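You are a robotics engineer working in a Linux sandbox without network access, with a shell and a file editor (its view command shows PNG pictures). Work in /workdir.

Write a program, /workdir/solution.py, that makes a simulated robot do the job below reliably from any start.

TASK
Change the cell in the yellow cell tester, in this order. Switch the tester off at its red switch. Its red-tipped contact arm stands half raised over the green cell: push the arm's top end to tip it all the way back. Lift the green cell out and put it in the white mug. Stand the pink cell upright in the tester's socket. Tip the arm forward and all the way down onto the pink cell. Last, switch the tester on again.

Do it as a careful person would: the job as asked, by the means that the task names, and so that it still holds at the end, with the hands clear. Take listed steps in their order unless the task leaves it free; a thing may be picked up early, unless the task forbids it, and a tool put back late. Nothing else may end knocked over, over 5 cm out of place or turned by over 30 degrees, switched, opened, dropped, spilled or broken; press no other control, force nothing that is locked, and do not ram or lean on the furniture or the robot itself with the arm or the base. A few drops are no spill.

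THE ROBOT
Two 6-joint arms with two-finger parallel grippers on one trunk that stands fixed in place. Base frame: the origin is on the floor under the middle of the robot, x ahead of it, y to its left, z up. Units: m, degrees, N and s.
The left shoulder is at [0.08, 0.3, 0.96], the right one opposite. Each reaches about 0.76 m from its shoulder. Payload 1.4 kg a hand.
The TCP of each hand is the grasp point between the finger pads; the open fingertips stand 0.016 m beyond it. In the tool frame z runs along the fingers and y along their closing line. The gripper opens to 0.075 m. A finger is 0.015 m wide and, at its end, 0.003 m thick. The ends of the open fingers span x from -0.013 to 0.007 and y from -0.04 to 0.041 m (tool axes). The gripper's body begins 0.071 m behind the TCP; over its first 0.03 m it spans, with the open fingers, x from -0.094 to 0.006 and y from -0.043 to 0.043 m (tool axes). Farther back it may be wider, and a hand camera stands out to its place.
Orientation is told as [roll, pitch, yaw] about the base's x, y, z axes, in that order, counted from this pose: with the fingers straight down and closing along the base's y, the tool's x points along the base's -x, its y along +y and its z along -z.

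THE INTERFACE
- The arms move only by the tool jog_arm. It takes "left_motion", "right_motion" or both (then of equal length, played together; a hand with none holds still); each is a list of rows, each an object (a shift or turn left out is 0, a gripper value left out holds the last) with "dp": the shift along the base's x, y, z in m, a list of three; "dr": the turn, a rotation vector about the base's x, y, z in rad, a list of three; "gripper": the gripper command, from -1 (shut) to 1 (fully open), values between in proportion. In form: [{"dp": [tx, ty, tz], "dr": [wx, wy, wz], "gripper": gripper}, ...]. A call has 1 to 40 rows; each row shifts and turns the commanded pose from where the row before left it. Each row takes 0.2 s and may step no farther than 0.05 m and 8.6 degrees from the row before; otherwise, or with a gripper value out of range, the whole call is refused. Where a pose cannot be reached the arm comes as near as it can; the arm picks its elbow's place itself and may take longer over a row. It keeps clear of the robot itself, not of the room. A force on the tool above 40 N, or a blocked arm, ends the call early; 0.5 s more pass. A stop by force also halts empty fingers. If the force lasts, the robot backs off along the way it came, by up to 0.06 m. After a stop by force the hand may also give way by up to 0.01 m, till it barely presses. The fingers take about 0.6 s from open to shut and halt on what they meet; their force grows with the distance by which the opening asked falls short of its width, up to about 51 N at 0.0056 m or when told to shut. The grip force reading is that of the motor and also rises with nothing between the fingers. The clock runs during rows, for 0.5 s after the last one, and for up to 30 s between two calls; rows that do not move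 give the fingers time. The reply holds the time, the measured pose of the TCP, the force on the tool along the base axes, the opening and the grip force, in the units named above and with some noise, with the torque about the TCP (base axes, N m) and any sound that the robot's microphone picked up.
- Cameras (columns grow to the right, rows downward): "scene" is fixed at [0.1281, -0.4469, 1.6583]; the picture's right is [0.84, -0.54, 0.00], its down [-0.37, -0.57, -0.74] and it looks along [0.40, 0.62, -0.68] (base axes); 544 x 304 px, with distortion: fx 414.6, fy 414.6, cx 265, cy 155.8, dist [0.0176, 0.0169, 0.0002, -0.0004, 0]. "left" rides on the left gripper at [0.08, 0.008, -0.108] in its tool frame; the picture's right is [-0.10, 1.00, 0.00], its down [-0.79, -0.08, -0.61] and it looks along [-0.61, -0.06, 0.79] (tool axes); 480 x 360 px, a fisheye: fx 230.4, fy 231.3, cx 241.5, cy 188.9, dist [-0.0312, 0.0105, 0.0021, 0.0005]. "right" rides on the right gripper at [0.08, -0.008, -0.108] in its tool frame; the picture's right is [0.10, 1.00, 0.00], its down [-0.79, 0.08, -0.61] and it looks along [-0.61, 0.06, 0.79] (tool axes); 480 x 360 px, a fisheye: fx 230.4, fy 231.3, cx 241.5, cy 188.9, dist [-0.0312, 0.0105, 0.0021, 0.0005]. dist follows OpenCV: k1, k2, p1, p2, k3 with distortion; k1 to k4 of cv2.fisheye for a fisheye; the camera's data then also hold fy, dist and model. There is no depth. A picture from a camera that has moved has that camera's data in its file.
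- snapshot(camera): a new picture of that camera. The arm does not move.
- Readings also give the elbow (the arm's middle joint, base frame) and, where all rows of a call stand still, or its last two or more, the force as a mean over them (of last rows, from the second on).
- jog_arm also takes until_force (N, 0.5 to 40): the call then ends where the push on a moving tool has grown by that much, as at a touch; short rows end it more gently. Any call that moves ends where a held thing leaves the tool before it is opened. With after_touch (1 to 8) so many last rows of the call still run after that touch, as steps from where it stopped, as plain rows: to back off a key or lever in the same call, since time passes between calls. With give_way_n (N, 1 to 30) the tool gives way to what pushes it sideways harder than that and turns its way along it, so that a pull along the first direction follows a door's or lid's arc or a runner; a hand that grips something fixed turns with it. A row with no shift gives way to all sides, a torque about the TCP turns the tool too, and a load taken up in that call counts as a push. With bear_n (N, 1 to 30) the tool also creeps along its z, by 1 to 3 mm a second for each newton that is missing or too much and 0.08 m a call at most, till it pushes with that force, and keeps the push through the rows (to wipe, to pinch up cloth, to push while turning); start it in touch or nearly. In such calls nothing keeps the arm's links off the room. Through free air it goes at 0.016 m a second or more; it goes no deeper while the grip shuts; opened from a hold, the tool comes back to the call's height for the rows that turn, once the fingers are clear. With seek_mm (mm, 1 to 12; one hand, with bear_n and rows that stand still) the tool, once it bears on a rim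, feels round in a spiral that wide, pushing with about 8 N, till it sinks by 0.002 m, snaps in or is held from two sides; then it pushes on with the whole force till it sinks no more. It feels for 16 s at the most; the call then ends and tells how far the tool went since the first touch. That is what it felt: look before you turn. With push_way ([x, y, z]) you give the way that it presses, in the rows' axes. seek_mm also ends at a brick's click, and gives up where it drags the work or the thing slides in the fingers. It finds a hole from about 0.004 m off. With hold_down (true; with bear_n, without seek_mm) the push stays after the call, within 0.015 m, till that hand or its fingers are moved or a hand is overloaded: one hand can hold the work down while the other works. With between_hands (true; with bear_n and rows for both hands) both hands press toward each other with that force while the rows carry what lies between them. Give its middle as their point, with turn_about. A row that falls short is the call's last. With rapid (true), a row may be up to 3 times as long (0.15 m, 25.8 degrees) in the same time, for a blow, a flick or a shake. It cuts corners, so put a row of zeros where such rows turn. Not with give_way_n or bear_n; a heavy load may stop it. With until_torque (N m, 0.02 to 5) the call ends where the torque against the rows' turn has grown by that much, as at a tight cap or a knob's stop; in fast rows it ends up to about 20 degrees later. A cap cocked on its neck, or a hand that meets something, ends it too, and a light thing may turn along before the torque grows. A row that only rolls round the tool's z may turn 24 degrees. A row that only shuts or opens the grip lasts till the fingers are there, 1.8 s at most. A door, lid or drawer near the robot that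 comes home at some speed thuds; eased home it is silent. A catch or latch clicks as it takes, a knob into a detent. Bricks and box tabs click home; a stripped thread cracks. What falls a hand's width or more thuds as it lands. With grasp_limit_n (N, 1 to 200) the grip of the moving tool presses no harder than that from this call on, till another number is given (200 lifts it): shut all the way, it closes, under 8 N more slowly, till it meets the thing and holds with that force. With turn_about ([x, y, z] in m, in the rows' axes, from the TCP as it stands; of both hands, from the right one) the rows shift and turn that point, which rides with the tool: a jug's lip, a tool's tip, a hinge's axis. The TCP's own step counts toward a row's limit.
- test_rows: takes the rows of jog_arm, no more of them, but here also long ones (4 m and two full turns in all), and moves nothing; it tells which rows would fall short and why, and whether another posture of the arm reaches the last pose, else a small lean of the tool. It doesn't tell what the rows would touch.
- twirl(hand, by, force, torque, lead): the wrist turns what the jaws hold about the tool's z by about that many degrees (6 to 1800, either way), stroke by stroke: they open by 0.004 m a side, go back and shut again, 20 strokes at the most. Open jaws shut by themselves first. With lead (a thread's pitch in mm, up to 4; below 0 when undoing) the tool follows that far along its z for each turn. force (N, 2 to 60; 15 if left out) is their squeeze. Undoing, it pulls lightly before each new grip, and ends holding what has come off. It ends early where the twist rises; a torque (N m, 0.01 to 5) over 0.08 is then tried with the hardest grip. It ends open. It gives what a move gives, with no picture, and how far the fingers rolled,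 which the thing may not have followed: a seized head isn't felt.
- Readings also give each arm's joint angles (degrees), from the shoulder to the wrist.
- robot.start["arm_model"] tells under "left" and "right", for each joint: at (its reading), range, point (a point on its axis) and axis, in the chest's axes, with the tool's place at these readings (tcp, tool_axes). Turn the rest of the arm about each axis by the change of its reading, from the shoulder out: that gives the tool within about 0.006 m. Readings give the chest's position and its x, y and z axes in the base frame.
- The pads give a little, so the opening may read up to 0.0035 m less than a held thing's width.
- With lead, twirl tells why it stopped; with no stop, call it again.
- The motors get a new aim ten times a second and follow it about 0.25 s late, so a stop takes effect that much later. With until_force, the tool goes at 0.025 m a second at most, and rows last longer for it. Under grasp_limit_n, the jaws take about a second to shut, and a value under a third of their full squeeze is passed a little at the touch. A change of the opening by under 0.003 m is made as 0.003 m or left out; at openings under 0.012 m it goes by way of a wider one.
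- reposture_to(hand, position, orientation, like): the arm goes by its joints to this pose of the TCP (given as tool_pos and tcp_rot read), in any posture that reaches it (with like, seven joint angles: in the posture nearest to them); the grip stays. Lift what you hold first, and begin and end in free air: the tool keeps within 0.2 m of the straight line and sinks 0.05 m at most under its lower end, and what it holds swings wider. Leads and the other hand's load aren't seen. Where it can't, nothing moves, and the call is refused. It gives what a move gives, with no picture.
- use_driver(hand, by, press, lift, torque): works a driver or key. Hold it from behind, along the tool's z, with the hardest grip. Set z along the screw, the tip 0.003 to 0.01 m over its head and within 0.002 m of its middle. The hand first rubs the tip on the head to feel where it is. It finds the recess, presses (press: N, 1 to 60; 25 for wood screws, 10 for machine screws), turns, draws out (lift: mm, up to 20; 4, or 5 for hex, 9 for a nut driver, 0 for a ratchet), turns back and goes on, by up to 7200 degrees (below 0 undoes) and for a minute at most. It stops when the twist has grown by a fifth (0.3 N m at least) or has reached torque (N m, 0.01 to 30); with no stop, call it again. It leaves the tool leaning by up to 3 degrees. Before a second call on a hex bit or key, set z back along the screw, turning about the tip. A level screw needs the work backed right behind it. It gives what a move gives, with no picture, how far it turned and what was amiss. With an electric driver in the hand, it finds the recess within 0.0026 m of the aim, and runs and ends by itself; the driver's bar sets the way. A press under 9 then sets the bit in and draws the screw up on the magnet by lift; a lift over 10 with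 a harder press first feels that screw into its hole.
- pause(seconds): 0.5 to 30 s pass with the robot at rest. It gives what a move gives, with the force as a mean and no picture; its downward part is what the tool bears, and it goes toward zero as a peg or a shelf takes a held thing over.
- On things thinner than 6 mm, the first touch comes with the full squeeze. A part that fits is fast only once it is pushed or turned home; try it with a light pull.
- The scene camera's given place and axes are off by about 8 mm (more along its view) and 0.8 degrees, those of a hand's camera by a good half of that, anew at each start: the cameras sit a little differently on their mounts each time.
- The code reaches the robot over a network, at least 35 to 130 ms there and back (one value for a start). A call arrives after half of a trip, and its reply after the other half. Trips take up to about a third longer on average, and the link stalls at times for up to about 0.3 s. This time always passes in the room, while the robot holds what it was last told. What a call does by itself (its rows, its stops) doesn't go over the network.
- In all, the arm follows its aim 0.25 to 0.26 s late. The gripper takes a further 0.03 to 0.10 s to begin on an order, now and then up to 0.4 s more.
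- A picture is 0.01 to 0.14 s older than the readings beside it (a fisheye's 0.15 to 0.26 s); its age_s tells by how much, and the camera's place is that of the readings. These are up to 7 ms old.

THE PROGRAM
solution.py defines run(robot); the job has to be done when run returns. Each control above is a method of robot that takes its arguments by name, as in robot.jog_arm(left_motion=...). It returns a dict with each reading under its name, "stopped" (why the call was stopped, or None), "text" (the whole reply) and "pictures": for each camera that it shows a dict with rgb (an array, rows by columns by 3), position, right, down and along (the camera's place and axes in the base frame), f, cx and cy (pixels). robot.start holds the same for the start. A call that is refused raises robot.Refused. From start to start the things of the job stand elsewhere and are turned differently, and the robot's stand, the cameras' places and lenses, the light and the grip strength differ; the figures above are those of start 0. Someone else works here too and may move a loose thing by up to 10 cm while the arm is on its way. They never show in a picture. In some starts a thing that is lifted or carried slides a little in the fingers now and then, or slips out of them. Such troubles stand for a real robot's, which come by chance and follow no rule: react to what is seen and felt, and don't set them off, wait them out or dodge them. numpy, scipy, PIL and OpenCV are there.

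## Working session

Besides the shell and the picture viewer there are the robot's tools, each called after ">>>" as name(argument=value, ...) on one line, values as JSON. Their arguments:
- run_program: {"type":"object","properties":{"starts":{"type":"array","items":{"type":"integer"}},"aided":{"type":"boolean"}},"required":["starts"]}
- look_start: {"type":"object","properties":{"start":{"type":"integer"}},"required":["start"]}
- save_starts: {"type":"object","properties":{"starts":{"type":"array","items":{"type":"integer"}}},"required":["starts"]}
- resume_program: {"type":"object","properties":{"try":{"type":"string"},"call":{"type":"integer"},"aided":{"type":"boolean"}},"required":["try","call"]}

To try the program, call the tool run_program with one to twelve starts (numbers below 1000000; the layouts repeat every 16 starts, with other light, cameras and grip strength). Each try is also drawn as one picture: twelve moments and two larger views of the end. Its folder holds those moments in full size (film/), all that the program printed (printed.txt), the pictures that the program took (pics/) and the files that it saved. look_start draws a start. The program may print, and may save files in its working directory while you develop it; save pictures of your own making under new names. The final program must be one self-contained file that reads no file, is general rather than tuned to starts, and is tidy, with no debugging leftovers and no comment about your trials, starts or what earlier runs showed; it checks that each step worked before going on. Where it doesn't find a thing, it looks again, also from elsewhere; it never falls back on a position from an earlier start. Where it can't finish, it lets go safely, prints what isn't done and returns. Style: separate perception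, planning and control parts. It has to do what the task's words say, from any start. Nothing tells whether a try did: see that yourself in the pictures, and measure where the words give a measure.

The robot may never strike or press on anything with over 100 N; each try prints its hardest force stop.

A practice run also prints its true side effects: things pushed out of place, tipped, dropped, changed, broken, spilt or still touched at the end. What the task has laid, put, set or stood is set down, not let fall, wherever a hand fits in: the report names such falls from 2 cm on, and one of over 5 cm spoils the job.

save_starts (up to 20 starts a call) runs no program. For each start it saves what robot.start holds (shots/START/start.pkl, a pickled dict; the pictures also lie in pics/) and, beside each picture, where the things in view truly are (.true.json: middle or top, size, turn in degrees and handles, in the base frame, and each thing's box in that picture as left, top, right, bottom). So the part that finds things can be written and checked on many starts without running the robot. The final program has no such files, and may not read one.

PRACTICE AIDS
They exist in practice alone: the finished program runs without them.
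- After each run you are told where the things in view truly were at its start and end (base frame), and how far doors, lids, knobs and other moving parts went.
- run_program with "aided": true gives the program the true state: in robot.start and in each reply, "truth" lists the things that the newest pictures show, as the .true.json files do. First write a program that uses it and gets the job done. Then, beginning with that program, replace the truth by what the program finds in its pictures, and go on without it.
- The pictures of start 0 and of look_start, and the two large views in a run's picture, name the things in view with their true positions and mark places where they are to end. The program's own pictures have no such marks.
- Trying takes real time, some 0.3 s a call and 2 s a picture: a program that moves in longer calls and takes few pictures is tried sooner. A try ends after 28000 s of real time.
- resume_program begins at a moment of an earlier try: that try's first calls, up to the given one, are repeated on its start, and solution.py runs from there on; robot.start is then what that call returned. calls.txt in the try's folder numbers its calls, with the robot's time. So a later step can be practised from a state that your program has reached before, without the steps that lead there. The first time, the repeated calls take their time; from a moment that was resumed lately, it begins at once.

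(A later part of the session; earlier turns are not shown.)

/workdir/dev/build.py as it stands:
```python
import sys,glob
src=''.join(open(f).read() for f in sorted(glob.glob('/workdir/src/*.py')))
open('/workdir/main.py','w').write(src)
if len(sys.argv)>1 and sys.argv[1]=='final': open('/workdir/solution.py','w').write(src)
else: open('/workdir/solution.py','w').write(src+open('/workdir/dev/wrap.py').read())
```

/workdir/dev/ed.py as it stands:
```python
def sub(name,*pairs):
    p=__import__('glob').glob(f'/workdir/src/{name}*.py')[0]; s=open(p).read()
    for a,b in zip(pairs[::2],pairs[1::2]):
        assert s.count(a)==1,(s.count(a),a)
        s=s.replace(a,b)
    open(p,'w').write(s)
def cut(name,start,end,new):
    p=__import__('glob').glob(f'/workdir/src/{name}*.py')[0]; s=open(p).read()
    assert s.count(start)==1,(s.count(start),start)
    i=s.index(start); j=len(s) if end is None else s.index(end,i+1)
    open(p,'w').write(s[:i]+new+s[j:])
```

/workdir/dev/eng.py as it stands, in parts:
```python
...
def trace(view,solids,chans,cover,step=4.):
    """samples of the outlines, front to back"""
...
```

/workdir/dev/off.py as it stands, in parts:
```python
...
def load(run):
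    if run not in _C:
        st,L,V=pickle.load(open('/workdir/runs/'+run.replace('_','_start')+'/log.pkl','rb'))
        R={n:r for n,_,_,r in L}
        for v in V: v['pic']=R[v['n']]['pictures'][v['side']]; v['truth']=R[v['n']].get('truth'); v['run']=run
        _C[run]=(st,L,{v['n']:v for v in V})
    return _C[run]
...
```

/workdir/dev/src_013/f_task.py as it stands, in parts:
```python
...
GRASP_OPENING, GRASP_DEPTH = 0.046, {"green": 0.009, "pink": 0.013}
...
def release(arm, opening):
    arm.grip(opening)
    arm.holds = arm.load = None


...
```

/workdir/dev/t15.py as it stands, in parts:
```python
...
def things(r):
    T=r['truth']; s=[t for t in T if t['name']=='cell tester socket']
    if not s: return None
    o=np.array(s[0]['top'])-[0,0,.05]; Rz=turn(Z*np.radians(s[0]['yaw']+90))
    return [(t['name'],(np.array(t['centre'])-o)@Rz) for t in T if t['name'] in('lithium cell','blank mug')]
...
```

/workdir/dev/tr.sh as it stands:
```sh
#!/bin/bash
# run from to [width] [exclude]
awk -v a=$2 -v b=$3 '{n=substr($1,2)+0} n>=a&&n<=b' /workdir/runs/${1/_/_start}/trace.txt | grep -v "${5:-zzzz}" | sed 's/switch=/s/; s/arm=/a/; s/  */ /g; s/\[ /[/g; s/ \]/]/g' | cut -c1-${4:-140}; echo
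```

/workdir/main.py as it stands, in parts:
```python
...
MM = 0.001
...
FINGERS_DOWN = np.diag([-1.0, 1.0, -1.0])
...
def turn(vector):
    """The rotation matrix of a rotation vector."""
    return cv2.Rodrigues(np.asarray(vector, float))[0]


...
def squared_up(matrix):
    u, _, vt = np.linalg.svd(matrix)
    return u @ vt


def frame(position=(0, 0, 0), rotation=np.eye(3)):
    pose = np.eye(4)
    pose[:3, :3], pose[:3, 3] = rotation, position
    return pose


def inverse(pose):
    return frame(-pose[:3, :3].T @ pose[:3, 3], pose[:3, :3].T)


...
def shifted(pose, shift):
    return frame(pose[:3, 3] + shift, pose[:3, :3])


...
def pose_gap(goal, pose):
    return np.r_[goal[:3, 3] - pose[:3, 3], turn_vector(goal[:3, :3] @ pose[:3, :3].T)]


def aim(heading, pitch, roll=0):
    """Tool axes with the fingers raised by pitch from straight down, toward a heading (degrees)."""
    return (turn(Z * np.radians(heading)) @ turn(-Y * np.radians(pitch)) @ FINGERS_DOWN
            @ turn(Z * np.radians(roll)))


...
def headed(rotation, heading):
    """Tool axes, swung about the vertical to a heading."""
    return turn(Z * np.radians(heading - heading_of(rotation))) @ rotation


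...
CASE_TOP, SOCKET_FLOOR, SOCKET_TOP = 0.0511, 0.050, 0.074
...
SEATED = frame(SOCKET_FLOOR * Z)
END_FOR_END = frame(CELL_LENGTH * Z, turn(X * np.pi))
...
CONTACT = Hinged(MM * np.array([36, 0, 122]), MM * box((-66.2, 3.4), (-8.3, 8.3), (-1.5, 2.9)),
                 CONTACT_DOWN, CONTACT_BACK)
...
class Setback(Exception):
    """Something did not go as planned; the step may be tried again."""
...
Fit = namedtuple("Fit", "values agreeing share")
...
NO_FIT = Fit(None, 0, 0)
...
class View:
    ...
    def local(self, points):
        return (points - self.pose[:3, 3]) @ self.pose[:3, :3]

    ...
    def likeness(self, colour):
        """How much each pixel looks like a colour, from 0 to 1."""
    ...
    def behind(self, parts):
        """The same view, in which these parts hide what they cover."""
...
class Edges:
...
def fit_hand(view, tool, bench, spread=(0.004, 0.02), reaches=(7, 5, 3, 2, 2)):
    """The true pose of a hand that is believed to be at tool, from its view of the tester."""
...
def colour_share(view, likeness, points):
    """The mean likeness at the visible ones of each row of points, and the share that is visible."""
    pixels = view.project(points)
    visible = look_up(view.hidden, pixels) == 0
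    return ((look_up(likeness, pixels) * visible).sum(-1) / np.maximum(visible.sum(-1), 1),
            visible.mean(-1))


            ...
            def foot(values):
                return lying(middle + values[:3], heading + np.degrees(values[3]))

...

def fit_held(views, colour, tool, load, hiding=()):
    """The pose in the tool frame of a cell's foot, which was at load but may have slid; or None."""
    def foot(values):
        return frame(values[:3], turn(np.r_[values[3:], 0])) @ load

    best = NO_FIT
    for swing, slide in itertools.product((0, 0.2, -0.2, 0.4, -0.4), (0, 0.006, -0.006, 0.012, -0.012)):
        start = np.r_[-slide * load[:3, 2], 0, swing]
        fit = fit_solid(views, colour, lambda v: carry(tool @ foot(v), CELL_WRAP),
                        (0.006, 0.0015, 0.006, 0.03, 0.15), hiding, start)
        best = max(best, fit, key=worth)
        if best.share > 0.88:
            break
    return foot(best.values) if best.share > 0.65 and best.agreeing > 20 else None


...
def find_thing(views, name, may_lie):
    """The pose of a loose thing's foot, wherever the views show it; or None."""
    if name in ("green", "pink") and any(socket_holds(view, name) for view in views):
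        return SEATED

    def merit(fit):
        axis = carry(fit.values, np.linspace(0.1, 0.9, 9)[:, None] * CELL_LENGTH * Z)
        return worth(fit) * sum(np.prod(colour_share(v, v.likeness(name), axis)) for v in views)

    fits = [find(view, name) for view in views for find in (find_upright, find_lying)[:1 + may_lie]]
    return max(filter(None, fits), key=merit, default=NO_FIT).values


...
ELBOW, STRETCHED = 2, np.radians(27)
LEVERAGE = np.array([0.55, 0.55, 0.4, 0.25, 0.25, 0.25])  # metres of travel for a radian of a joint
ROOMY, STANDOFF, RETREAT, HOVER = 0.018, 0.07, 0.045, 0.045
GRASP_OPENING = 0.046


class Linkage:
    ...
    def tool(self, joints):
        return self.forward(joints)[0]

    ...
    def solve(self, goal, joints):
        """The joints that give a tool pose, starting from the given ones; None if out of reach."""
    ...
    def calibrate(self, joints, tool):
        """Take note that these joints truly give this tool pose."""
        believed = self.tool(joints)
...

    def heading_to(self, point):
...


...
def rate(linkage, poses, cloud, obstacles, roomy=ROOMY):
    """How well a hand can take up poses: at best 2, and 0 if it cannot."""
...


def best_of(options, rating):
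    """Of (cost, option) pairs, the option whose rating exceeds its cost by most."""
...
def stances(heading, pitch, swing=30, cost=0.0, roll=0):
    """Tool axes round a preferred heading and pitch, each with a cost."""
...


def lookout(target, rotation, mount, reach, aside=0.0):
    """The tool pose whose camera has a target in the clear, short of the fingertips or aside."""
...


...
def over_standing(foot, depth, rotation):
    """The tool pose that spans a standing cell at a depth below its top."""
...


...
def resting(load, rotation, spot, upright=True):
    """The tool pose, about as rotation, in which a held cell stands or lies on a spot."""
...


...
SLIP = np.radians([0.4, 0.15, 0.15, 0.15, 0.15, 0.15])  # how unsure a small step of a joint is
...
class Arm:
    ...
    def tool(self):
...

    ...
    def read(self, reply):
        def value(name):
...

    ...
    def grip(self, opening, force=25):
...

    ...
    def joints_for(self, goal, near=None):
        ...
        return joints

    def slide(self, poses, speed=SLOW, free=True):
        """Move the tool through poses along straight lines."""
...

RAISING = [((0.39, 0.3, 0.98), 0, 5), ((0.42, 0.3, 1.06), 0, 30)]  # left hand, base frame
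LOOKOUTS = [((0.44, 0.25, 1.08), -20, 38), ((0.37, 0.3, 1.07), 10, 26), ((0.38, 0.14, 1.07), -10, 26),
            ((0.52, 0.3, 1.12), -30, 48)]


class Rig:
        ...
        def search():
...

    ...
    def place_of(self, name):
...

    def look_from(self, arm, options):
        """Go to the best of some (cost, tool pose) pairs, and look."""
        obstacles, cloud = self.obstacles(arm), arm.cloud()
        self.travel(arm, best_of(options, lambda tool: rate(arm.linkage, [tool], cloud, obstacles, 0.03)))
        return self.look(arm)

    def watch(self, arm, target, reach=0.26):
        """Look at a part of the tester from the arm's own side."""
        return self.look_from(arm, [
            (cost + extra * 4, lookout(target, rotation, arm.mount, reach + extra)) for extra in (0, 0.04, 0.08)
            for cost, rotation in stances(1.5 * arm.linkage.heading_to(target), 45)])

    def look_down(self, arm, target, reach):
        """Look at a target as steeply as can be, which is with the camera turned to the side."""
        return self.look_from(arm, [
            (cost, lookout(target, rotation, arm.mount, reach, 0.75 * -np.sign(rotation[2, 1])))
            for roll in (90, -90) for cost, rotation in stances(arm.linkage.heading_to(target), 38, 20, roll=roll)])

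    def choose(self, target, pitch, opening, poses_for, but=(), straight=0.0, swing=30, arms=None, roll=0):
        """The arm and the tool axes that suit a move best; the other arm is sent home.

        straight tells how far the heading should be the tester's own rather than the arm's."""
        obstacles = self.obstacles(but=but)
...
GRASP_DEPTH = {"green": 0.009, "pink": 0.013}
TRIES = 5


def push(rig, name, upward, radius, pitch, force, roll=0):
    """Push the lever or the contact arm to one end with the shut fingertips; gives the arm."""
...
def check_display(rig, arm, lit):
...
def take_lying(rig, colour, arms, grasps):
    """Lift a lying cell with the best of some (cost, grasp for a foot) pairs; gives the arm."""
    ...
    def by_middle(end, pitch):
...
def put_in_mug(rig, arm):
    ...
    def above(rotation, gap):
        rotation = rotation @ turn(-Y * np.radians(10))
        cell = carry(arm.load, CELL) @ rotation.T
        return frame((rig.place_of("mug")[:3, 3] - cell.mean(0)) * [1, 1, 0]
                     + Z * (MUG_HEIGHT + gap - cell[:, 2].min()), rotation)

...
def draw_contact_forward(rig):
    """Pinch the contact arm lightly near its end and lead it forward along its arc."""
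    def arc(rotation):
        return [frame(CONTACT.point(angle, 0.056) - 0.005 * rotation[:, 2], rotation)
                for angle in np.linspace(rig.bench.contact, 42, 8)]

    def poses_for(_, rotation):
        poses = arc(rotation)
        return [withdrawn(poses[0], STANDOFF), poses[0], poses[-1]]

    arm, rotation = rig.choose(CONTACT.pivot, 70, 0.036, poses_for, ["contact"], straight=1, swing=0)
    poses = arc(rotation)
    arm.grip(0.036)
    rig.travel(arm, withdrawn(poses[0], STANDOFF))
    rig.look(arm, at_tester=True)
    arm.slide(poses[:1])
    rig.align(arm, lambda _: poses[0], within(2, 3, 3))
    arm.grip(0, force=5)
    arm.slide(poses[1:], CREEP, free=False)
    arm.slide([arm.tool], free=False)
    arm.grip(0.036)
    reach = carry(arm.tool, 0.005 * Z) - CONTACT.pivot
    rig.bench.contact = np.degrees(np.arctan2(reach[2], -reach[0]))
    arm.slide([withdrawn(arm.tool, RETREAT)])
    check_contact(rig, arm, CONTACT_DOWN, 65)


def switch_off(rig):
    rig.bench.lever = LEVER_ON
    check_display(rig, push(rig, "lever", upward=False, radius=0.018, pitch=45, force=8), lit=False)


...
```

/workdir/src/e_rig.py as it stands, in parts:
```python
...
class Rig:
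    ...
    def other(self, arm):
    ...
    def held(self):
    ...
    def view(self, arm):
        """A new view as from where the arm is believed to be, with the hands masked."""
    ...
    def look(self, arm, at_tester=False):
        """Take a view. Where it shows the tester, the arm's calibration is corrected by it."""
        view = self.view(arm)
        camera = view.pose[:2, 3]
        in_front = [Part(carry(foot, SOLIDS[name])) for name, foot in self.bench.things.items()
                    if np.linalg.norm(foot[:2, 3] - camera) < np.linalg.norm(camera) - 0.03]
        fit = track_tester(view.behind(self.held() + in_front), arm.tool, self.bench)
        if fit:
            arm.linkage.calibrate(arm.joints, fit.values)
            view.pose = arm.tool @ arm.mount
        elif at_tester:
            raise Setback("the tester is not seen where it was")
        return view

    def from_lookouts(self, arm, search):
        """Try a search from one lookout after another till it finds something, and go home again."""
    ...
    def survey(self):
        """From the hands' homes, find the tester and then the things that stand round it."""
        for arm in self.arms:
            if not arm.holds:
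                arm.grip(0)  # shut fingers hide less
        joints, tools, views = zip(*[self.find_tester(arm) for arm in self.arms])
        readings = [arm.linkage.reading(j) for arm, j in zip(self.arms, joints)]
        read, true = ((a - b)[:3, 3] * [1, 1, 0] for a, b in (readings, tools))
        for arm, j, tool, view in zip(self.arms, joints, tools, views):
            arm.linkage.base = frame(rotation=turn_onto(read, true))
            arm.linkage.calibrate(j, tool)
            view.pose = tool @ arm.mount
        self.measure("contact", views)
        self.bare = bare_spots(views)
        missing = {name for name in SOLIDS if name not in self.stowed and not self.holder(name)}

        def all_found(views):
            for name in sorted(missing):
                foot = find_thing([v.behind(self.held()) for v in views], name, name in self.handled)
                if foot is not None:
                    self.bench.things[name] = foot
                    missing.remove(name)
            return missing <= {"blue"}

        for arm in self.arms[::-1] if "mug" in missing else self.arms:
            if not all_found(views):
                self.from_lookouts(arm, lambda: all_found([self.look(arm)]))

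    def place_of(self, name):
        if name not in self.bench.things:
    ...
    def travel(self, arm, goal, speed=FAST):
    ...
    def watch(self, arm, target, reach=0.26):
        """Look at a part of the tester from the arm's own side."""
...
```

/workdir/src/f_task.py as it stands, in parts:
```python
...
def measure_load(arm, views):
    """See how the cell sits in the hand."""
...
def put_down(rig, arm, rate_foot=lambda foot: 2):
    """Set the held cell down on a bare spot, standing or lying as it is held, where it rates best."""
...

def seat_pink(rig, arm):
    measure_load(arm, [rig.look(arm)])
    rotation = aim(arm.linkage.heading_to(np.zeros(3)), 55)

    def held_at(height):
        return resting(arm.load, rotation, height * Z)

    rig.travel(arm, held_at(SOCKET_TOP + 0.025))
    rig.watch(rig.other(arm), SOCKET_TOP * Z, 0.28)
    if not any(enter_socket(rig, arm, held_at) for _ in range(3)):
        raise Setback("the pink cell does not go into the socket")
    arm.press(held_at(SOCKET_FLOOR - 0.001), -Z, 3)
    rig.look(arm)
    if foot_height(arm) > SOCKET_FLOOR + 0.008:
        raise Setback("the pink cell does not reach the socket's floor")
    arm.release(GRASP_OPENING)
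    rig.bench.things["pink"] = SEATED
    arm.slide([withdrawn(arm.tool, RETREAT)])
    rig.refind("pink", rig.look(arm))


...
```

```bash
cd /workdir && dev/tr.sh 016_8 21 42 110 | cut -d'|' -f1; dev/tr.sh 016_12 21 42 110 | cut -d'|' -f1 | head -14
```

```text
[21] search (141, 0.87, '[-0. -0.1 -0.2]')
[21] measure contact 45.6
[21] find blue [-79.8 190.1 0.2] 25 0.93
[21] find blue [-80.4 191.1 0.4] 19 1.00
[21] find mug [0.4 -160.6 -0.2] 19 0.66
[21] find mug [-15.1 -129.4 0.1] 57 0.97
[21] find pink [-30.6 134.5 -0.2] 21 0.84
[21] find pink [-29.3 140.5 0.1] 15 0.88
[21] survey {'green': '[0. 0. 50.]', 'blue': '[-79.8 190.1 0.2]', 'mug': '[-15.1 -129.4 0.1]', 'pink': '[-30.6
[21] HARNESS tester [45.1 42.6 0.]
[21] ===== tip the contact arm back
[21] grip r 0 0.0
[22] travel r [-96.1 -15.9 172.3] h11 p75 gap [-0.9 1.9 -3.] 0.3 F[1.3 0.2 1.4]
[23] look r 212 0.96 [-48.8 -41.7 -0.5] 0.5 
[23] measure contact 44.6
[24] slide r [-30.6 -2.8 152.8] h11 p75 gap [0.2 -0.4 2.9] 0.6 F[-3.7 -2. -1.]
[25] look r 257 0.97 [0.7 -1. -0.5] 0.2 
[29] settle 4 gap [-1.6 -0.2 -0.2] 0.4 F[4.4 3.1 0.7]
[30] look r 254 0.96 [-0.4 -0.1 -0.9] 0.2 
[32] slide r [28.2 -2.8 182.1] h11 p75 gap [0.9 -1.8 -0.2] 0.5 F[-6.8 -2.2 -0.6]
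[33] press 1 gap [1.3 -1.2 0.1] 0.3 F[-7.9 -2.4 -2.4] along 1.2
[34] slide r [-20.6 -10.2 194.7] h11 p75 gap [-0.8 -0.5 5.6] 0.7 F[5.6 2.4 0.7]
[35] look r 117 0.87 [0.1 0.2 -0.2] 0.2 
[36] look l 0 0.00 [0. 0. 0.] 0.0 
[36] measure contact None
[37] travel r [-191.8 -221. 222.4] h20 p39 gap [2.9 -1.5 0.6] 0.3 F[3.7 1.4 2.4]
[38] travel l [-38. 78.4 223.8] h-50 p50 gap [-0.7 1.7 -2.3] 0.9 F[1.8 0.3 2.5]
[39] look l 0 0.00 [0. 0. 0.] 0.0 
[39] measure contact None
[40] travel l [-146.1 324. 216.9] h-18 p35 gap [1.9 2.1 0.3] 0.5 F[1. -1.9 -0.8]
[41] travel r [-53.8 -58.3 209.8] h36 p55 gap [-2.7 -2.3 -3.2] 0.7 F[-2.7 -1.7 -0.4]
[42] look r 184 0.86 [1.9 0.2 0.2] 0.4 
[42] measure contact None
[42] SETBACK the contact arm has not gone far enough

[21] search (139, 0.83, '[0.2 -0.4 -0.8]')
[21] measure contact 45.7
[21] find blue [-80.1 190.4 -0.2] 25 0.93
[21] find blue [-80.4 191.4 0.5] 17 0.85
[21] find mug [5.8 -168.3 -0.5] 21 0.72
[21] find mug [-14.7 -129.2 -0.3] 58 0.97
[21] find pink [-90.4 274.9 -0.2] 24 0.86
[21] find pink [-89.2 279. -0.1] 13 0.81
[21] survey {'green': '[0. 0. 50.]', 'blue': '[-80.1 190.4 -0.2]', 'mug': '[-14.7 -129.2 -0.3]', 'pink': '[-90
[21] HARNESS tester [77.1 -12.2 0.]
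[21] ===== tip the contact arm back
[21] grip r 0 0.0
[22] travel r [-95.4 -20.3 172.] h14 p75 gap [-0.2 0.1 5.1] 0.7 F[0.4 -0.2 0.9]
[23] look r 168 0.74 [-72.2 9.9 -5.3] 1.5 
```

```bash
cd /workdir && cat > dev/t35.py <<'EOF'
import re,glob,numpy as np,collections
np.set_printoptions(precision=2,suppress=True,linewidth=160)
C=[];F=collections.defaultdict(list)
for d in sorted(glob.glob('runs/01[0145]_*')):
    T=open(d+'/trace.txt').read().splitlines(); pend=[]
    for l in T:
        m=re.search(r' look . (\d+) ([\d.]+) \[(.*?)\]',l)
        if m: C.append((np.linalg.norm(np.array(m[3].split(),float)),d[5:],l[:6])); pend=[]
        m=re.search(r' find (\w+) \[(.*?)\] (\d+) ([\d.]+)',l)
        if m: pend.append((m[1],np.array(m[2].split(),float),int(m[3]),float(m[4])))
        if ' survey ' in l:
            th={k:np.array(v.split(),float) for k,v in re.findall(r"'(\w+)': '\[(.*?)\]'",l)}
            for n,p,a,s in pend:
                if n in th: F[n,bool(np.linalg.norm(p-th[n])<12)].append((a,s))
            pend=[]
print(sorted(C)[-6:])
for k,v in sorted(F.items()):
    v=np.array(v); print(k,len(v),'share',np.percentile(v[:,1],[0,5,25,50,95,100]),'n',np.percentile(v[:,0],[0,5,50,100]))
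EOF
python3 dev/t35.py
```

```text
[(np.float64(16.00781059358212), '010_start6005', '[124] '), (np.float64(16.44901212839239), '015_start4', '[169] '), (np.float64(16.784218778364394), '015_start4', '[139] '), (np.float64(17.076299364909246), '011_start28020', '[20] l'), (np.float64(17.699152522084216), '015_start5', '[161] '), (np.float64(20.23956521272134), '015_start10', '[38] l')]
('blue', False) 12 share [0.72 0.73 0.79 0.83 0.86 0.89] n [13.   13.55 15.   16.  ]
('blue', True) 173 share [0.8  0.85 0.89 0.93 1.   1.  ] n [16. 17. 23. 27.]
('mug', False) 15 share [0.66 0.66 0.69 0.72 0.79 0.8 ] n [19. 19. 21. 37.]
('mug', True) 95 share [0.77 0.85 0.95 0.96 0.98 1.  ] n [37. 41. 57. 60.]
('pink', False) 12 share [0.78 0.78 0.79 0.86 1.   1.  ] n [13.   13.55 42.5  82.  ]
('pink', True) 101 share [0.65 0.85 0.9  0.94 1.   1.  ] n [13. 15. 22. 28.]
```

```bash
cd /workdir && python3 - <<'EOF'
exec(open('/workdir/dev/ed.py').read())
sub('b_','''    """The pose of a loose thing's foot, wherever the views show it; or None."""
''','''    """The best fit of the pose of a loose thing's foot, wherever the views show it; or None."""
''','''        return SEATED

    def merit''','''        return Fit(SEATED, np.inf, 1)

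    def merit''','''    return max(filter(None, fits), key=merit, default=NO_FIT).values
''','''    return max(filter(None, fits), key=merit, default=None)
''')
sub('e_','''                foot = find_thing([v.behind(self.held()) for v in views], name, name in self.handled)
                if foot is not None:
                    self.bench.things[name] = foot
                    missing.remove(name)
''','''                fit = find_thing([v.behind(self.held()) for v in views], name, name in self.handled)
                if fit:
                    self.bench.things[name] = fit.values
                    if fit.share > 0.8 and fit.agreeing > 17:  # else it is worth another look
                        missing.remove(name)
''','''        if fit:
            arm.linkage.calibrate(arm.joints, fit.values)
            view.pose = arm.tool @ arm.mount
        elif at_tester:
            raise Setback("the tester is not seen where it was")
        return view
''','''        jump = np.inf
        if fit:
            jump = np.linalg.norm(pose_gap(fit.values, arm.tool)[:3])
            arm.linkage.calibrate(arm.joints, fit.values)
            view.pose = arm.tool @ arm.mount
        if jump > 0.03 and (fit or at_tester):
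            raise Setback("the tester is not where it was")
        return view
''','''        for arm in self.arms[::-1] if "mug" in missing else self.arms:
            if not all_found(views):
                self.from_lookouts(arm, lambda: all_found([self.look(arm)]))
''','''        if not all_found(views):
            any(self.from_lookouts(arm, lambda: all_found([self.look(arm)]))
                for arm in (self.arms if missing & {"pink"} else self.arms[::-1]))
''')
cut('f_','def seat_pink(','    if not any(enter_socket','''def seat_pink(rig, arm):
    def held_at(height, heading):
        return resting(arm.load, aim(heading, 55), height * Z)

    measure_load(arm, [rig.look(arm)])
    obstacles, cloud = rig.obstacles(arm, but=["collar", "case"]), arm.cloud(GRASP_OPENING)
    options = [(abs(swing) / 15, arm.linkage.heading_to(SEATED[:3, 3]) + swing) for swing in range(-30, 31, 10)]
    try:
        heading = best_of(options, lambda heading: rate(
            arm.linkage, [held_at(SOCKET_FLOOR, heading), held_at(SOCKET_TOP + 0.02, heading)], cloud, obstacles))
    except Setback:
        put_down(rig, arm)  # it has slid too far in the fingers, and has to be taken anew
        raise
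    rig.travel(arm, held_at(SOCKET_TOP + 0.02, heading))
    rig.watch(rig.other(arm), SOCKET_TOP * Z, 0.28)
''')
EOF
sed -n '/^def foot_height/,/^def draw_contact/p' src/f_task.py; sed -n '/def survey/,/def place_of/p' src/e_rig.py
```

```text
def foot_height(arm):
    return (arm.tool @ arm.load)[2, 3]


def enter_socket(rig, arm, held_at):
    """Centre the held cell over the socket under both cameras, and lower it; tells if it went in."""
    def hover_in(view):
        measure_load(arm, [view, rig.look(rig.other(arm))])
        return held_at(SOCKET_TOP + 0.005)

    arm.slide([shifted(hover_in(rig.look(arm, at_tester=True)), 0.004 * Z)], CREEP)
    rig.align(arm, hover_in, within(0.8, 2.5, 2), arm.load[:3, 3])
    arm.slide([held_at(SOCKET_FLOOR)], CREEP, free=False)
    if foot_height(arm) < SOCKET_TOP - 0.007:
        return True
    arm.slide([held_at(SOCKET_TOP + 0.015)], CREEP, free=False)
    return False


def seat_pink(rig, arm):
    def held_at(height, heading):
        return resting(arm.load, aim(heading, 55), height * Z)

    measure_load(arm, [rig.look(arm)])
    obstacles, cloud = rig.obstacles(arm, but=["collar", "case"]), arm.cloud(GRASP_OPENING)
    options = [(abs(swing) / 15, arm.linkage.heading_to(SEATED[:3, 3]) + swing) for swing in range(-30, 31, 10)]
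    try:
        heading = best_of(options, lambda heading: rate(
            arm.linkage, [held_at(SOCKET_FLOOR, heading), held_at(SOCKET_TOP + 0.02, heading)], cloud, obstacles))
    except Setback:
        put_down(rig, arm)  # it has slid too far in the fingers, and has to be taken anew
        raise
    rig.travel(arm, held_at(SOCKET_TOP + 0.02, heading))
    rig.watch(rig.other(arm), SOCKET_TOP * Z, 0.28)
    if not any(enter_socket(rig, arm, held_at) for _ in range(3)):
        raise Setback("the pink cell does not go into the socket")
    arm.press(held_at(SOCKET_FLOOR - 0.001), -Z, 3)
    rig.look(arm)
    if foot_height(arm) > SOCKET_FLOOR + 0.008:
        raise Setback("the pink cell does not reach the socket's floor")
    arm.release(GRASP_OPENING)
    rig.bench.things["pink"] = SEATED
    arm.slide([withdrawn(arm.tool, RETREAT)])
    rig.refind("pink", rig.look(arm))


def draw_contact_forward(rig):
    def survey(self):
        """From the hands' homes, find the tester and then the things that stand round it."""
        for arm in self.arms:
            if not arm.holds:
                arm.grip(0)  # shut fingers hide less
        joints, tools, views = zip(*[self.find_tester(arm) for arm in self.arms])
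        readings = [arm.linkage.reading(j) for arm, j in zip(self.arms, joints)]
        read, true = ((a - b)[:3, 3] * [1, 1, 0] for a, b in (readings, tools))
        for arm, j, tool, view in zip(self.arms, joints, tools, views):
            arm.linkage.base = frame(rotation=turn_onto(read, true))
            arm.linkage.calibrate(j, tool)
            view.pose = tool @ arm.mount
        self.measure("contact", views)
        self.bare = bare_spots(views)
        missing = {name for name in SOLIDS if name not in self.stowed and not self.holder(name)}

        def all_found(views):
            for name in sorted(missing):
                fit = find_thing([v.behind(self.held()) for v in views], name, name in self.handled)
                if fit:
                    self.bench.things[name] = fit.values
                    if fit.share > 0.8 and fit.agreeing > 17:  # else it is worth another look
                        missing.remove(name)
            return missing <= {"blue"}

        if not all_found(views):
            any(self.from_lookouts(arm, lambda: all_found([self.look(arm)]))
                for arm in (self.arms if missing & {"pink"} else self.arms[::-1]))

    def place_of(self, name):
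```

```bash
cd /workdir && python3 - <<'EOF'
exec(open('/workdir/dev/ed.py').read())
cut('f_','def seat_pink(','    if not any(enter_socket','''def axes_at_socket(rig, arm):
    """The tool axes with which the arm best brings its cell into the socket."""
    obstacles, cloud = rig.obstacles(arm, but=["collar", "case"]), arm.cloud(GRASP_OPENING)
    heading = arm.linkage.heading_to(SEATED[:3, 3])

    def rating(rotation):
        poses = [resting(arm.load, rotation, height * Z) for height in (SOCKET_FLOOR, SOCKET_CLEAR)]
        return rate(arm.linkage, poses, cloud, obstacles)

    try:
        return best_of([(abs(h) / 15, aim(heading + h, 55)) for h in range(-30, 31, 10)], rating)
    except Setback:
        put_down(rig, arm)  # it has slid too far in the fingers, and has to be taken anew
        raise


def seat_pink(rig, arm):
    measure_load(arm, [rig.look(arm)])
    rotation = axes_at_socket(rig, arm)

    def held_at(height):
        return resting(arm.load, rotation, height * Z)

    rig.travel(arm, held_at(SOCKET_CLEAR))
    rig.watch(rig.other(arm), SOCKET_TOP * Z, 0.28)
''')
sub('f_','TRIES = 5\n','SOCKET_CLEAR = SOCKET_TOP + 0.025\nTRIES = 5\n')
sub('e_','''        if not all_found(views):
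            any(self.from_lookouts(arm, lambda: all_found([self.look(arm)]))
                for arm in (self.arms if missing & {"pink"} else self.arms[::-1]))
''','''        found = all_found(views)
        for arm in self.arms if "pink" in missing else self.arms[::-1]:
            found = found or self.from_lookouts(arm, lambda: all_found([self.look(arm)]))
''')
EOF
python3 dev/build.py; awk 'length>100' main.py | wc -l; awk 'length>100{print FILENAME":"FNR": "$0}' src/*.py | cut -c5-; python3 -m pyflakes main.py 2>&1 | head
```

```text
36
b_perception.py:137:         self.leeway = np.maximum(1, 0.0005 * view.focal[0] / np.linalg.norm(view.local(points), axis=1))
b_perception.py:260:         best = max(best, fit_hand(view, guess, bench, (0.008, 0.025), (14, 10, 7, 5, 3, 2, 2)), key=worth)
b_perception.py:299:     """The mean likeness at the visible ones of each row of points, and the share that is visible."""
b_perception.py:307:     """Of the spots, the one where an upright cylinder stands out most by its colour, and how much."""
b_perception.py:314:         points = spots[:, None] + pattern[:, :1] * side + pattern[:, 1:2] * ahead + pattern[:, 2:] * Z
b_perception.py:389:     for swing, slide in itertools.product((0, 0.2, -0.2, 0.4, -0.4), (0, 0.006, -0.006, 0.012, -0.012)):
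b_perception.py:400:     """The true foot of a held cell that is seen end on: its bottom has its colour, its top is bare."""
b_perception.py:401:     near, far = sorted([load, load @ END_FOR_END], key=lambda end: view.local((tool @ end)[:3, 3])[2])
b_perception.py:437:     return spots[np.max([np.prod(colour_share(v, v.likeness("mat"), patches), 0) for v in views], 0) > 0.95]
c_planning.py:58:         return np.degrees(min(*(joints - self.low), *(self.high - joints), joints[ELBOW] - STRETCHED))
c_planning.py:64:         self.wrist = frame(rotation=squared_up(self.wrist[:3, :3] @ believed[:3, :3].T @ tool[:3, :3]))
c_planning.py:140:         for size, (up, back) in itertools.product((0.04, 0.08, 0.13), ((1, 0), (0.7, 0.7), (0.2, 1))):
d_control.py:42:         tool = self.linkage.base @ frame(value("tool_pos"), rotation @ FINGERS_DOWN) @ self.linkage.wrist
d_control.py:131:                 options.append((np.sum((gap - effect @ step) ** 2) + np.sum((effect * SLIP) ** 2), step))
d_control.py:136:         """Push on along way till the tool is at the goal, stalls there or bears most newtons more."""
d_control.py:141:             if short < 0.0015 or before - 0.0003 < short < 0.004 or (force - self.force) @ way > most:
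e_rig.py:5: LOOKOUTS = [((0.44, 0.25, 1.08), -20, 38), ((0.37, 0.3, 1.07), 10, 26), ((0.38, 0.14, 1.07), -10, 26),
e_rig.py:56:         """Try a search from one lookout after another till it finds something, and go home again."""
e_rig.py:77:             path = [arm.joints_for(frame(np.multiply(place, (1, mirror, 1)), aim(mirror * heading, pitch)))
e_rig.py:85:         """Look round for the tester; gives the joints, the true tool pose and the view that shows it."""
e_rig.py:131:         return min(self.arms, key=lambda arm: abs(arm.linkage.heading_to(self.place_of(name)[:3, 3])))
e_rig.py:159:         """Gives a function that rates how well an arm can come straight down to a cell on the bench."""
e_rig.py:203:         self.travel(arm, best_of(options, lambda tool: rate(arm.linkage, [tool], cloud, obstacles, 0.03)))
e_rig.py:209:             (cost + extra * 4, lookout(target, rotation, arm.mount, reach + extra)) for extra in (0, 0.04, 0.08)
e_rig.py:216:             for roll in (90, -90) for cost, rotation in stances(arm.linkage.heading_to(target), 38, 20, roll=roll)])
e_rig.py:218:     def choose(self, target, pitch, opening, poses_for, but=(), straight=0.0, swing=30, arms=None, roll=0):
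f_task.py:20:     arm, rotation = rig.choose(part.pivot, pitch, 0, poses_for, [name], straight=0.5, swing=10, roll=roll)
f_task.py:126:     """Set the held cell down on a bare spot, standing or lying as it is held, where it rates best."""
f_task.py:146:     """Take a fallen cell by its middle, lay it where one of the arms gets at its top, and take that."""
f_task.py:153:     arm = take_lying(rig, colour, rig.arms, [(pitch / 50, by_middle(end, pitch)) for pitch in (10, 20, 30, 40)
f_task.py:213:     arm.slide([shifted(arm.tool, 0.02 * Z), shifted(goal @ frame(rotation=turn(-Y * 0.17)), 0.06 * Z)])
f_task.py:221:         seated = over_standing(SEATED, GRASP_DEPTH["pink"], headed(rotation, arm.linkage.heading_to(np.zeros(3))))
f_task.py:224:     arm, rotation = rig.choose(foot[:3, 3], 55, GRASP_OPENING, poses_for, ["pink", "collar"], swing=60)
f_task.py:234:     """Centre the held cell over the socket under both cameras, and lower it; tells if it went in."""
f_task.py:295:     arm, rotation = rig.choose(CONTACT.pivot, 70, 0.036, poses_for, ["contact"], straight=1, swing=0)
f_task.py:347:     check_display(rig, push(rig, "lever", upward=True, radius=0.018, pitch=55, force=8, roll=-90), lit=True)
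python3.13: No module named pyflakes
```

```bash
cd /workdir && python3 - <<'EOF'
exec(open('/workdir/dev/ed.py').read())
sub('b_',
'''        self.leeway = np.maximum(1, 0.0005 * view.focal[0] / np.linalg.norm(view.local(points), axis=1))
''','''        depth = np.linalg.norm(view.local(points), axis=1)
        self.leeway = np.maximum(1, 0.5 * MM * view.focal[0] / depth)  # pixels
''',
'''        best = max(best, fit_hand(view, guess, bench, (0.008, 0.025), (14, 10, 7, 5, 3, 2, 2)), key=worth)
''','''        fit = fit_hand(view, guess, bench, (0.008, 0.025), (14, 10, 7, 5, 3, 2, 2))
        best = max(best, fit, key=worth)
''',
'The mean likeness at the visible ones of each row of points, and the share that is visible.','For each row of points, the mean likeness at the visible ones and how many those are.',
'Of the spots, the one where an upright cylinder stands out most by its colour, and how much.','The spot where an upright cylinder stands out most by its colour, and by how much.',
'''        points = spots[:, None] + pattern[:, :1] * side + pattern[:, 1:2] * ahead + pattern[:, 2:] * Z
        return colour_share(view, likeness, points)
''','''        x, y, z = np.hsplit(pattern, 3)
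        return colour_share(view, likeness, spots[:, None] + x * side + y * ahead + z * Z)
''',
'''    for swing, slide in itertools.product((0, 0.2, -0.2, 0.4, -0.4), (0, 0.006, -0.006, 0.012, -0.012)):
        start = np.r_[-slide * load[:3, 2], 0, swing]
''','''    for swing, slide in itertools.product((0, 1, -1, 2, -2), repeat=2):
        start = np.r_[-0.006 * slide * load[:3, 2], 0, 0.2 * swing]
''',
'''    """The true foot of a held cell that is seen end on: its bottom has its colour, its top is bare."""
    near, far = sorted([load, load @ END_FOR_END], key=lambda end: view.local((tool @ end)[:3, 3])[2])
''','''    """The true foot of a held cell that is seen end on: only its bottom has its colour."""
    ends = [load, load @ END_FOR_END]
    near, far = sorted(ends, key=lambda end: view.local((tool @ end)[:3, 3])[2])
''',
'''    return spots[np.max([np.prod(colour_share(v, v.likeness("mat"), patches), 0) for v in views], 0) > 0.95]
''','''    bare = [np.prod(colour_share(view, view.likeness("mat"), patches), 0) for view in views]
    return spots[np.max(bare, 0) > 0.95]
''',
'def fit_held(views, colour, tool, load, hiding=()):','def fit_held(views, colour, tool, load):',
'(0.006, 0.0015, 0.006, 0.03, 0.15), hiding, start)','(0.006, 0.0015, 0.006, 0.03, 0.15), start=start)')
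sub('c_',
'''        return np.degrees(min(*(joints - self.low), *(self.high - joints), joints[ELBOW] - STRETCHED))
''','''        margins = np.r_[joints - self.low, self.high - joints, joints[ELBOW] - STRETCHED]
        return np.degrees(margins.min())
''',
'''        self.wrist = frame(rotation=squared_up(self.wrist[:3, :3] @ believed[:3, :3].T @ tool[:3, :3]))
''','''        self.wrist = frame(rotation=squared_up((self.wrist @ inverse(believed) @ tool)[:3, :3]))
''',
'''        for size, (up, back) in itertools.product((0.04, 0.08, 0.13), ((1, 0), (0.7, 0.7), (0.2, 1))):
            leave, arrive = (linkage.solve(shifted(tool, size * (up * Z - back * X)), joints)
''','''        for size, way in itertools.product((0.04, 0.08, 0.13), (Z, 0.7 * (Z - X), 0.2 * Z - X)):
            leave, arrive = (linkage.solve(shifted(tool, size * way), joints)
''',
'''ROOMY, STANDOFF, RETREAT, HOVER = 0.018, 0.07, 0.045, 0.045
GRASP_OPENING = 0.046
''','''ROOMY = 0.018  # the clearance that a hand likes to keep
STANDOFF, RETREAT = 0.07, 0.045  # how far back along its fingers a hand comes in, and goes out
HOVER = 0.045  # the same for a hand that comes from above
GRASP_OPENING = 0.046
''')
sub('d_',
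'''        tool = self.linkage.base @ frame(value("tool_pos"), rotation @ FINGERS_DOWN) @ self.linkage.wrist
        rough = np.radians(value("joint angles"))[self.linkage.used]
        fine = self.linkage.solve(tool, rough)
''','''        reading = frame(value("tool_pos"), rotation @ FINGERS_DOWN)
        rough = np.radians(value("joint angles"))[self.linkage.used]
        fine = self.linkage.solve(self.linkage.base @ reading @ self.linkage.wrist, rough)
''',
'''                options.append((np.sum((gap - effect @ step) ** 2) + np.sum((effect * SLIP) ** 2), step))
''','''                miss = np.sum((gap - effect @ step) ** 2) + np.sum((effect * SLIP) ** 2)
                options.append((miss, step))
''',
'''        """Push on along way till the tool is at the goal, stalls there or bears most newtons more."""
''','''        """Push along way till the tool is at the goal, stalls there or bears most newtons more."""
''',
'''            if short < 0.0015 or before - 0.0003 < short < 0.004 or (force - self.force) @ way > most:
''','''            stalled = before - 0.0003 < short < 0.004
            if short < 0.0015 or stalled or (force - self.force) @ way > most:
''')
sub('e_',
'''RAISING = [((0.39, 0.3, 0.98), 0, 5), ((0.42, 0.3, 1.06), 0, 30)]  # left hand, base frame
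LOOKOUTS = [((0.44, 0.25, 1.08), -20, 38), ((0.37, 0.3, 1.07), 10, 26), ((0.38, 0.14, 1.07), -10, 26),
            ((0.52, 0.3, 1.12), -30, 48)]
''','''# Place, heading and pitch of the left hand in the base frame; those of the right are mirrored.
RAISING = [((0.39, 0.3, 0.98), 0, 5), ((0.42, 0.3, 1.06), 0, 30)]
LOOKOUTS = [((0.44, 0.25, 1.08), -20, 38), ((0.37, 0.3, 1.07), 10, 26),
            ((0.38, 0.14, 1.07), -10, 26), ((0.52, 0.3, 1.12), -30, 48)]
''',
'Try a search from one lookout after another till it finds something, and go home again.','Try a search from one lookout after another till it finds something, then go home.',
'''            path = [arm.joints_for(frame(np.multiply(place, (1, mirror, 1)), aim(mirror * heading, pitch)))
                    for place, heading, pitch in RAISING + LOOKOUTS]
''','''            path = [arm.joints_for(frame((x, mirror * y, z), aim(mirror * heading, pitch)))
                    for (x, y, z), heading, pitch in RAISING + LOOKOUTS]
''',
'Look round for the tester; gives the joints, the true tool pose and the view that shows it.','Look round for the tester; gives the joints, true tool pose and view that show it.',
'''        return min(self.arms, key=lambda arm: abs(arm.linkage.heading_to(self.place_of(name)[:3, 3])))
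''','''        spot = self.place_of(name)[:3, 3]
        return min(self.arms, key=lambda arm: abs(arm.linkage.heading_to(spot)))
''',
'Gives a function that rates how well an arm can come straight down to a cell on the bench.','A function that rates how well an arm can come straight down to a cell on the bench.')
cut('e_','    def look_from(','    def choose(','''    def look_from(self, arm, options):
        """Go to the best of some (cost, tool pose) pairs, and look."""
        obstacles, cloud = self.obstacles(arm), arm.cloud()
        goal = best_of(options, lambda tool: rate(arm.linkage, [tool], cloud, obstacles, 0.03))
        self.travel(arm, goal)
        return self.look(arm)

    def watch(self, arm, target, reach=0.26):
        """Look at a part of the tester from the arm's own side."""
        return self.look_from(arm, [
            (cost + extra * 4, lookout(target, rotation, arm.mount, reach + extra))
            for extra in (0, 0.04, 0.08)
            for cost, rotation in stances(1.5 * arm.linkage.heading_to(target), 45)])

    def look_down(self, arm, target, reach):
        """Look at a target as steeply as can be, which is with the camera turned to the side."""
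        return self.look_from(arm, [
            (cost, lookout(target, rotation, arm.mount, reach, 0.75 * -np.sign(rotation[2, 1])))
            for roll in (90, -90)
            for cost, rotation in stances(arm.linkage.heading_to(target), 38, 20, roll=roll)])

''')
sub('e_','''    def choose(self, target, pitch, opening, poses_for, but=(), straight=0.0, swing=30, arms=None, roll=0):
''','''    def choose(self, target, pitch, opening, poses_for, but, straight=0.0, swing=30, roll=0,
               arms=None):
''')
sub('f_',
'''    arm, rotation = rig.choose(part.pivot, pitch, 0, poses_for, [name], straight=0.5, swing=10, roll=roll)
''','''    arm, rotation = rig.choose(part.pivot, pitch, 0, poses_for, [name],
                               straight=0.5, swing=10, roll=roll)
''',
'Set the held cell down on a bare spot, standing or lying as it is held, where it rates best.','Set the held cell down, standing or lying as it is held, on the best of the bare spots.',
'Take a fallen cell by its middle, lay it where one of the arms gets at its top, and take that.','Take a fallen cell by its middle, lay it where an arm gets at its top, and take that.',
'''    arm = take_lying(rig, colour, rig.arms, [(pitch / 50, by_middle(end, pitch)) for pitch in (10, 20, 30, 40)
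                                             for end in (np.eye(4), END_FOR_END)])
''','''    arm = take_lying(rig, colour, rig.arms, [
        (pitch / 50, by_middle(end, pitch))
        for pitch in (10, 20, 30, 40) for end in (np.eye(4), END_FOR_END)])
''',
'''    arm.slide([shifted(arm.tool, 0.02 * Z), shifted(goal @ frame(rotation=turn(-Y * 0.17)), 0.06 * Z)])
''','''    arm.slide([shifted(arm.tool, 0.02 * Z), frame(goal[:3, 3] + 0.06 * Z, rotation @ LEVELLING)])
''',
'''        rotation = rotation @ turn(-Y * np.radians(10))
''','''        rotation = rotation @ LEVELLING
''',
'SOCKET_CLEAR = SOCKET_TOP + 0.025\n','SOCKET_CLEAR = SOCKET_TOP + 0.025\nLEVELLING = turn(-Y * np.radians(10))  # a hand high over the mug has to be held more level\n',
'''        seated = over_standing(SEATED, GRASP_DEPTH["pink"], headed(rotation, arm.linkage.heading_to(np.zeros(3))))
''','''        heading = arm.linkage.heading_to(SEATED[:3, 3])
        seated = over_standing(SEATED, GRASP_DEPTH["pink"], headed(rotation, heading))
''',
'''    arm, rotation = rig.choose(foot[:3, 3], 55, GRASP_OPENING, poses_for, ["pink", "collar"], swing=60)
''','''    arm, rotation = rig.choose(foot[:3, 3], 55, GRASP_OPENING, poses_for, ["pink", "collar"],
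                               swing=60)
''',
'Centre the held cell over the socket under both cameras, and lower it; tells if it went in.','Centre the cell over the socket under both cameras and lower it; tells if it went in.',
'''    arm, rotation = rig.choose(CONTACT.pivot, 70, 0.036, poses_for, ["contact"], straight=1, swing=0)
    poses = arc(rotation)
    arm.grip(0.036)
''','''    opening = 0.036
    arm, rotation = rig.choose(CONTACT.pivot, 70, opening, poses_for, ["contact"],
                               straight=1, swing=0)
    poses = arc(rotation)
    arm.grip(opening)
''','''    arm.grip(0.036)
''','''    arm.grip(opening)
''',
'''    check_display(rig, push(rig, "lever", upward=True, radius=0.018, pitch=55, force=8, roll=-90), lit=True)
''','''    arm = push(rig, "lever", upward=True, radius=0.018, pitch=55, force=8, roll=-90)
    check_display(rig, arm, lit=True)
''',
'''    check_display(rig, push(rig, "lever", upward=False, radius=0.018, pitch=45, force=8), lit=False)
''','''    arm = push(rig, "lever", upward=False, radius=0.018, pitch=45, force=8)
    check_display(rig, arm, lit=False)
''')
EOF
python3 dev/build.py; awk 'length>100{print FILENAME":"FNR": "$0}' src/*.py | cut -c5-
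python3 - <<'EOF'
import ast,collections,re
s=open('/workdir/main.py').read(); t=ast.parse(s)
names=collections.Counter(re.findall(r'[A-Za-z_]\w*',s))
defs=[n.name for n in ast.walk(t) if isinstance(n,(ast.FunctionDef,ast.ClassDef))]+[x.id for n in t.body if isinstance(n,ast.Assign) for x in ast.walk(n) if isinstance(x,ast.Name) and isinstance(x.ctx,ast.Store)]
print([d for d in defs if names[d]<2], len(s.splitlines()))
import builtins
top=set(defs)|set(dir(builtins))|{'np','cv2','copy','itertools','namedtuple','suppress','dataclass','field','ConvexHull','Rotation'}
for f in ast.walk(t):
    if isinstance(f,ast.FunctionDef) and f in t.body or isinstance(f,ast.ClassDef):
        loc={x.id for x in ast.walk(f) if isinstance(x,ast.Name) and isinstance(x.ctx,ast.Store)}|{a.arg for a in ast.walk(f) if isinstance(a,ast.arg)}|{h.name for h in ast.walk(f) if isinstance(h,ast.ExceptHandler)}
        u={x.id for x in ast.walk(f) if isinstance(x,ast.Name)}-loc-top
        if u: print(f.name,u)
EOF
```

```text
[] 1714
```

```bash
cd /workdir && cp -r src dev/src_017 && python3 dev/build.py && python3 -c "import solution"
```

```text
(no output)
```

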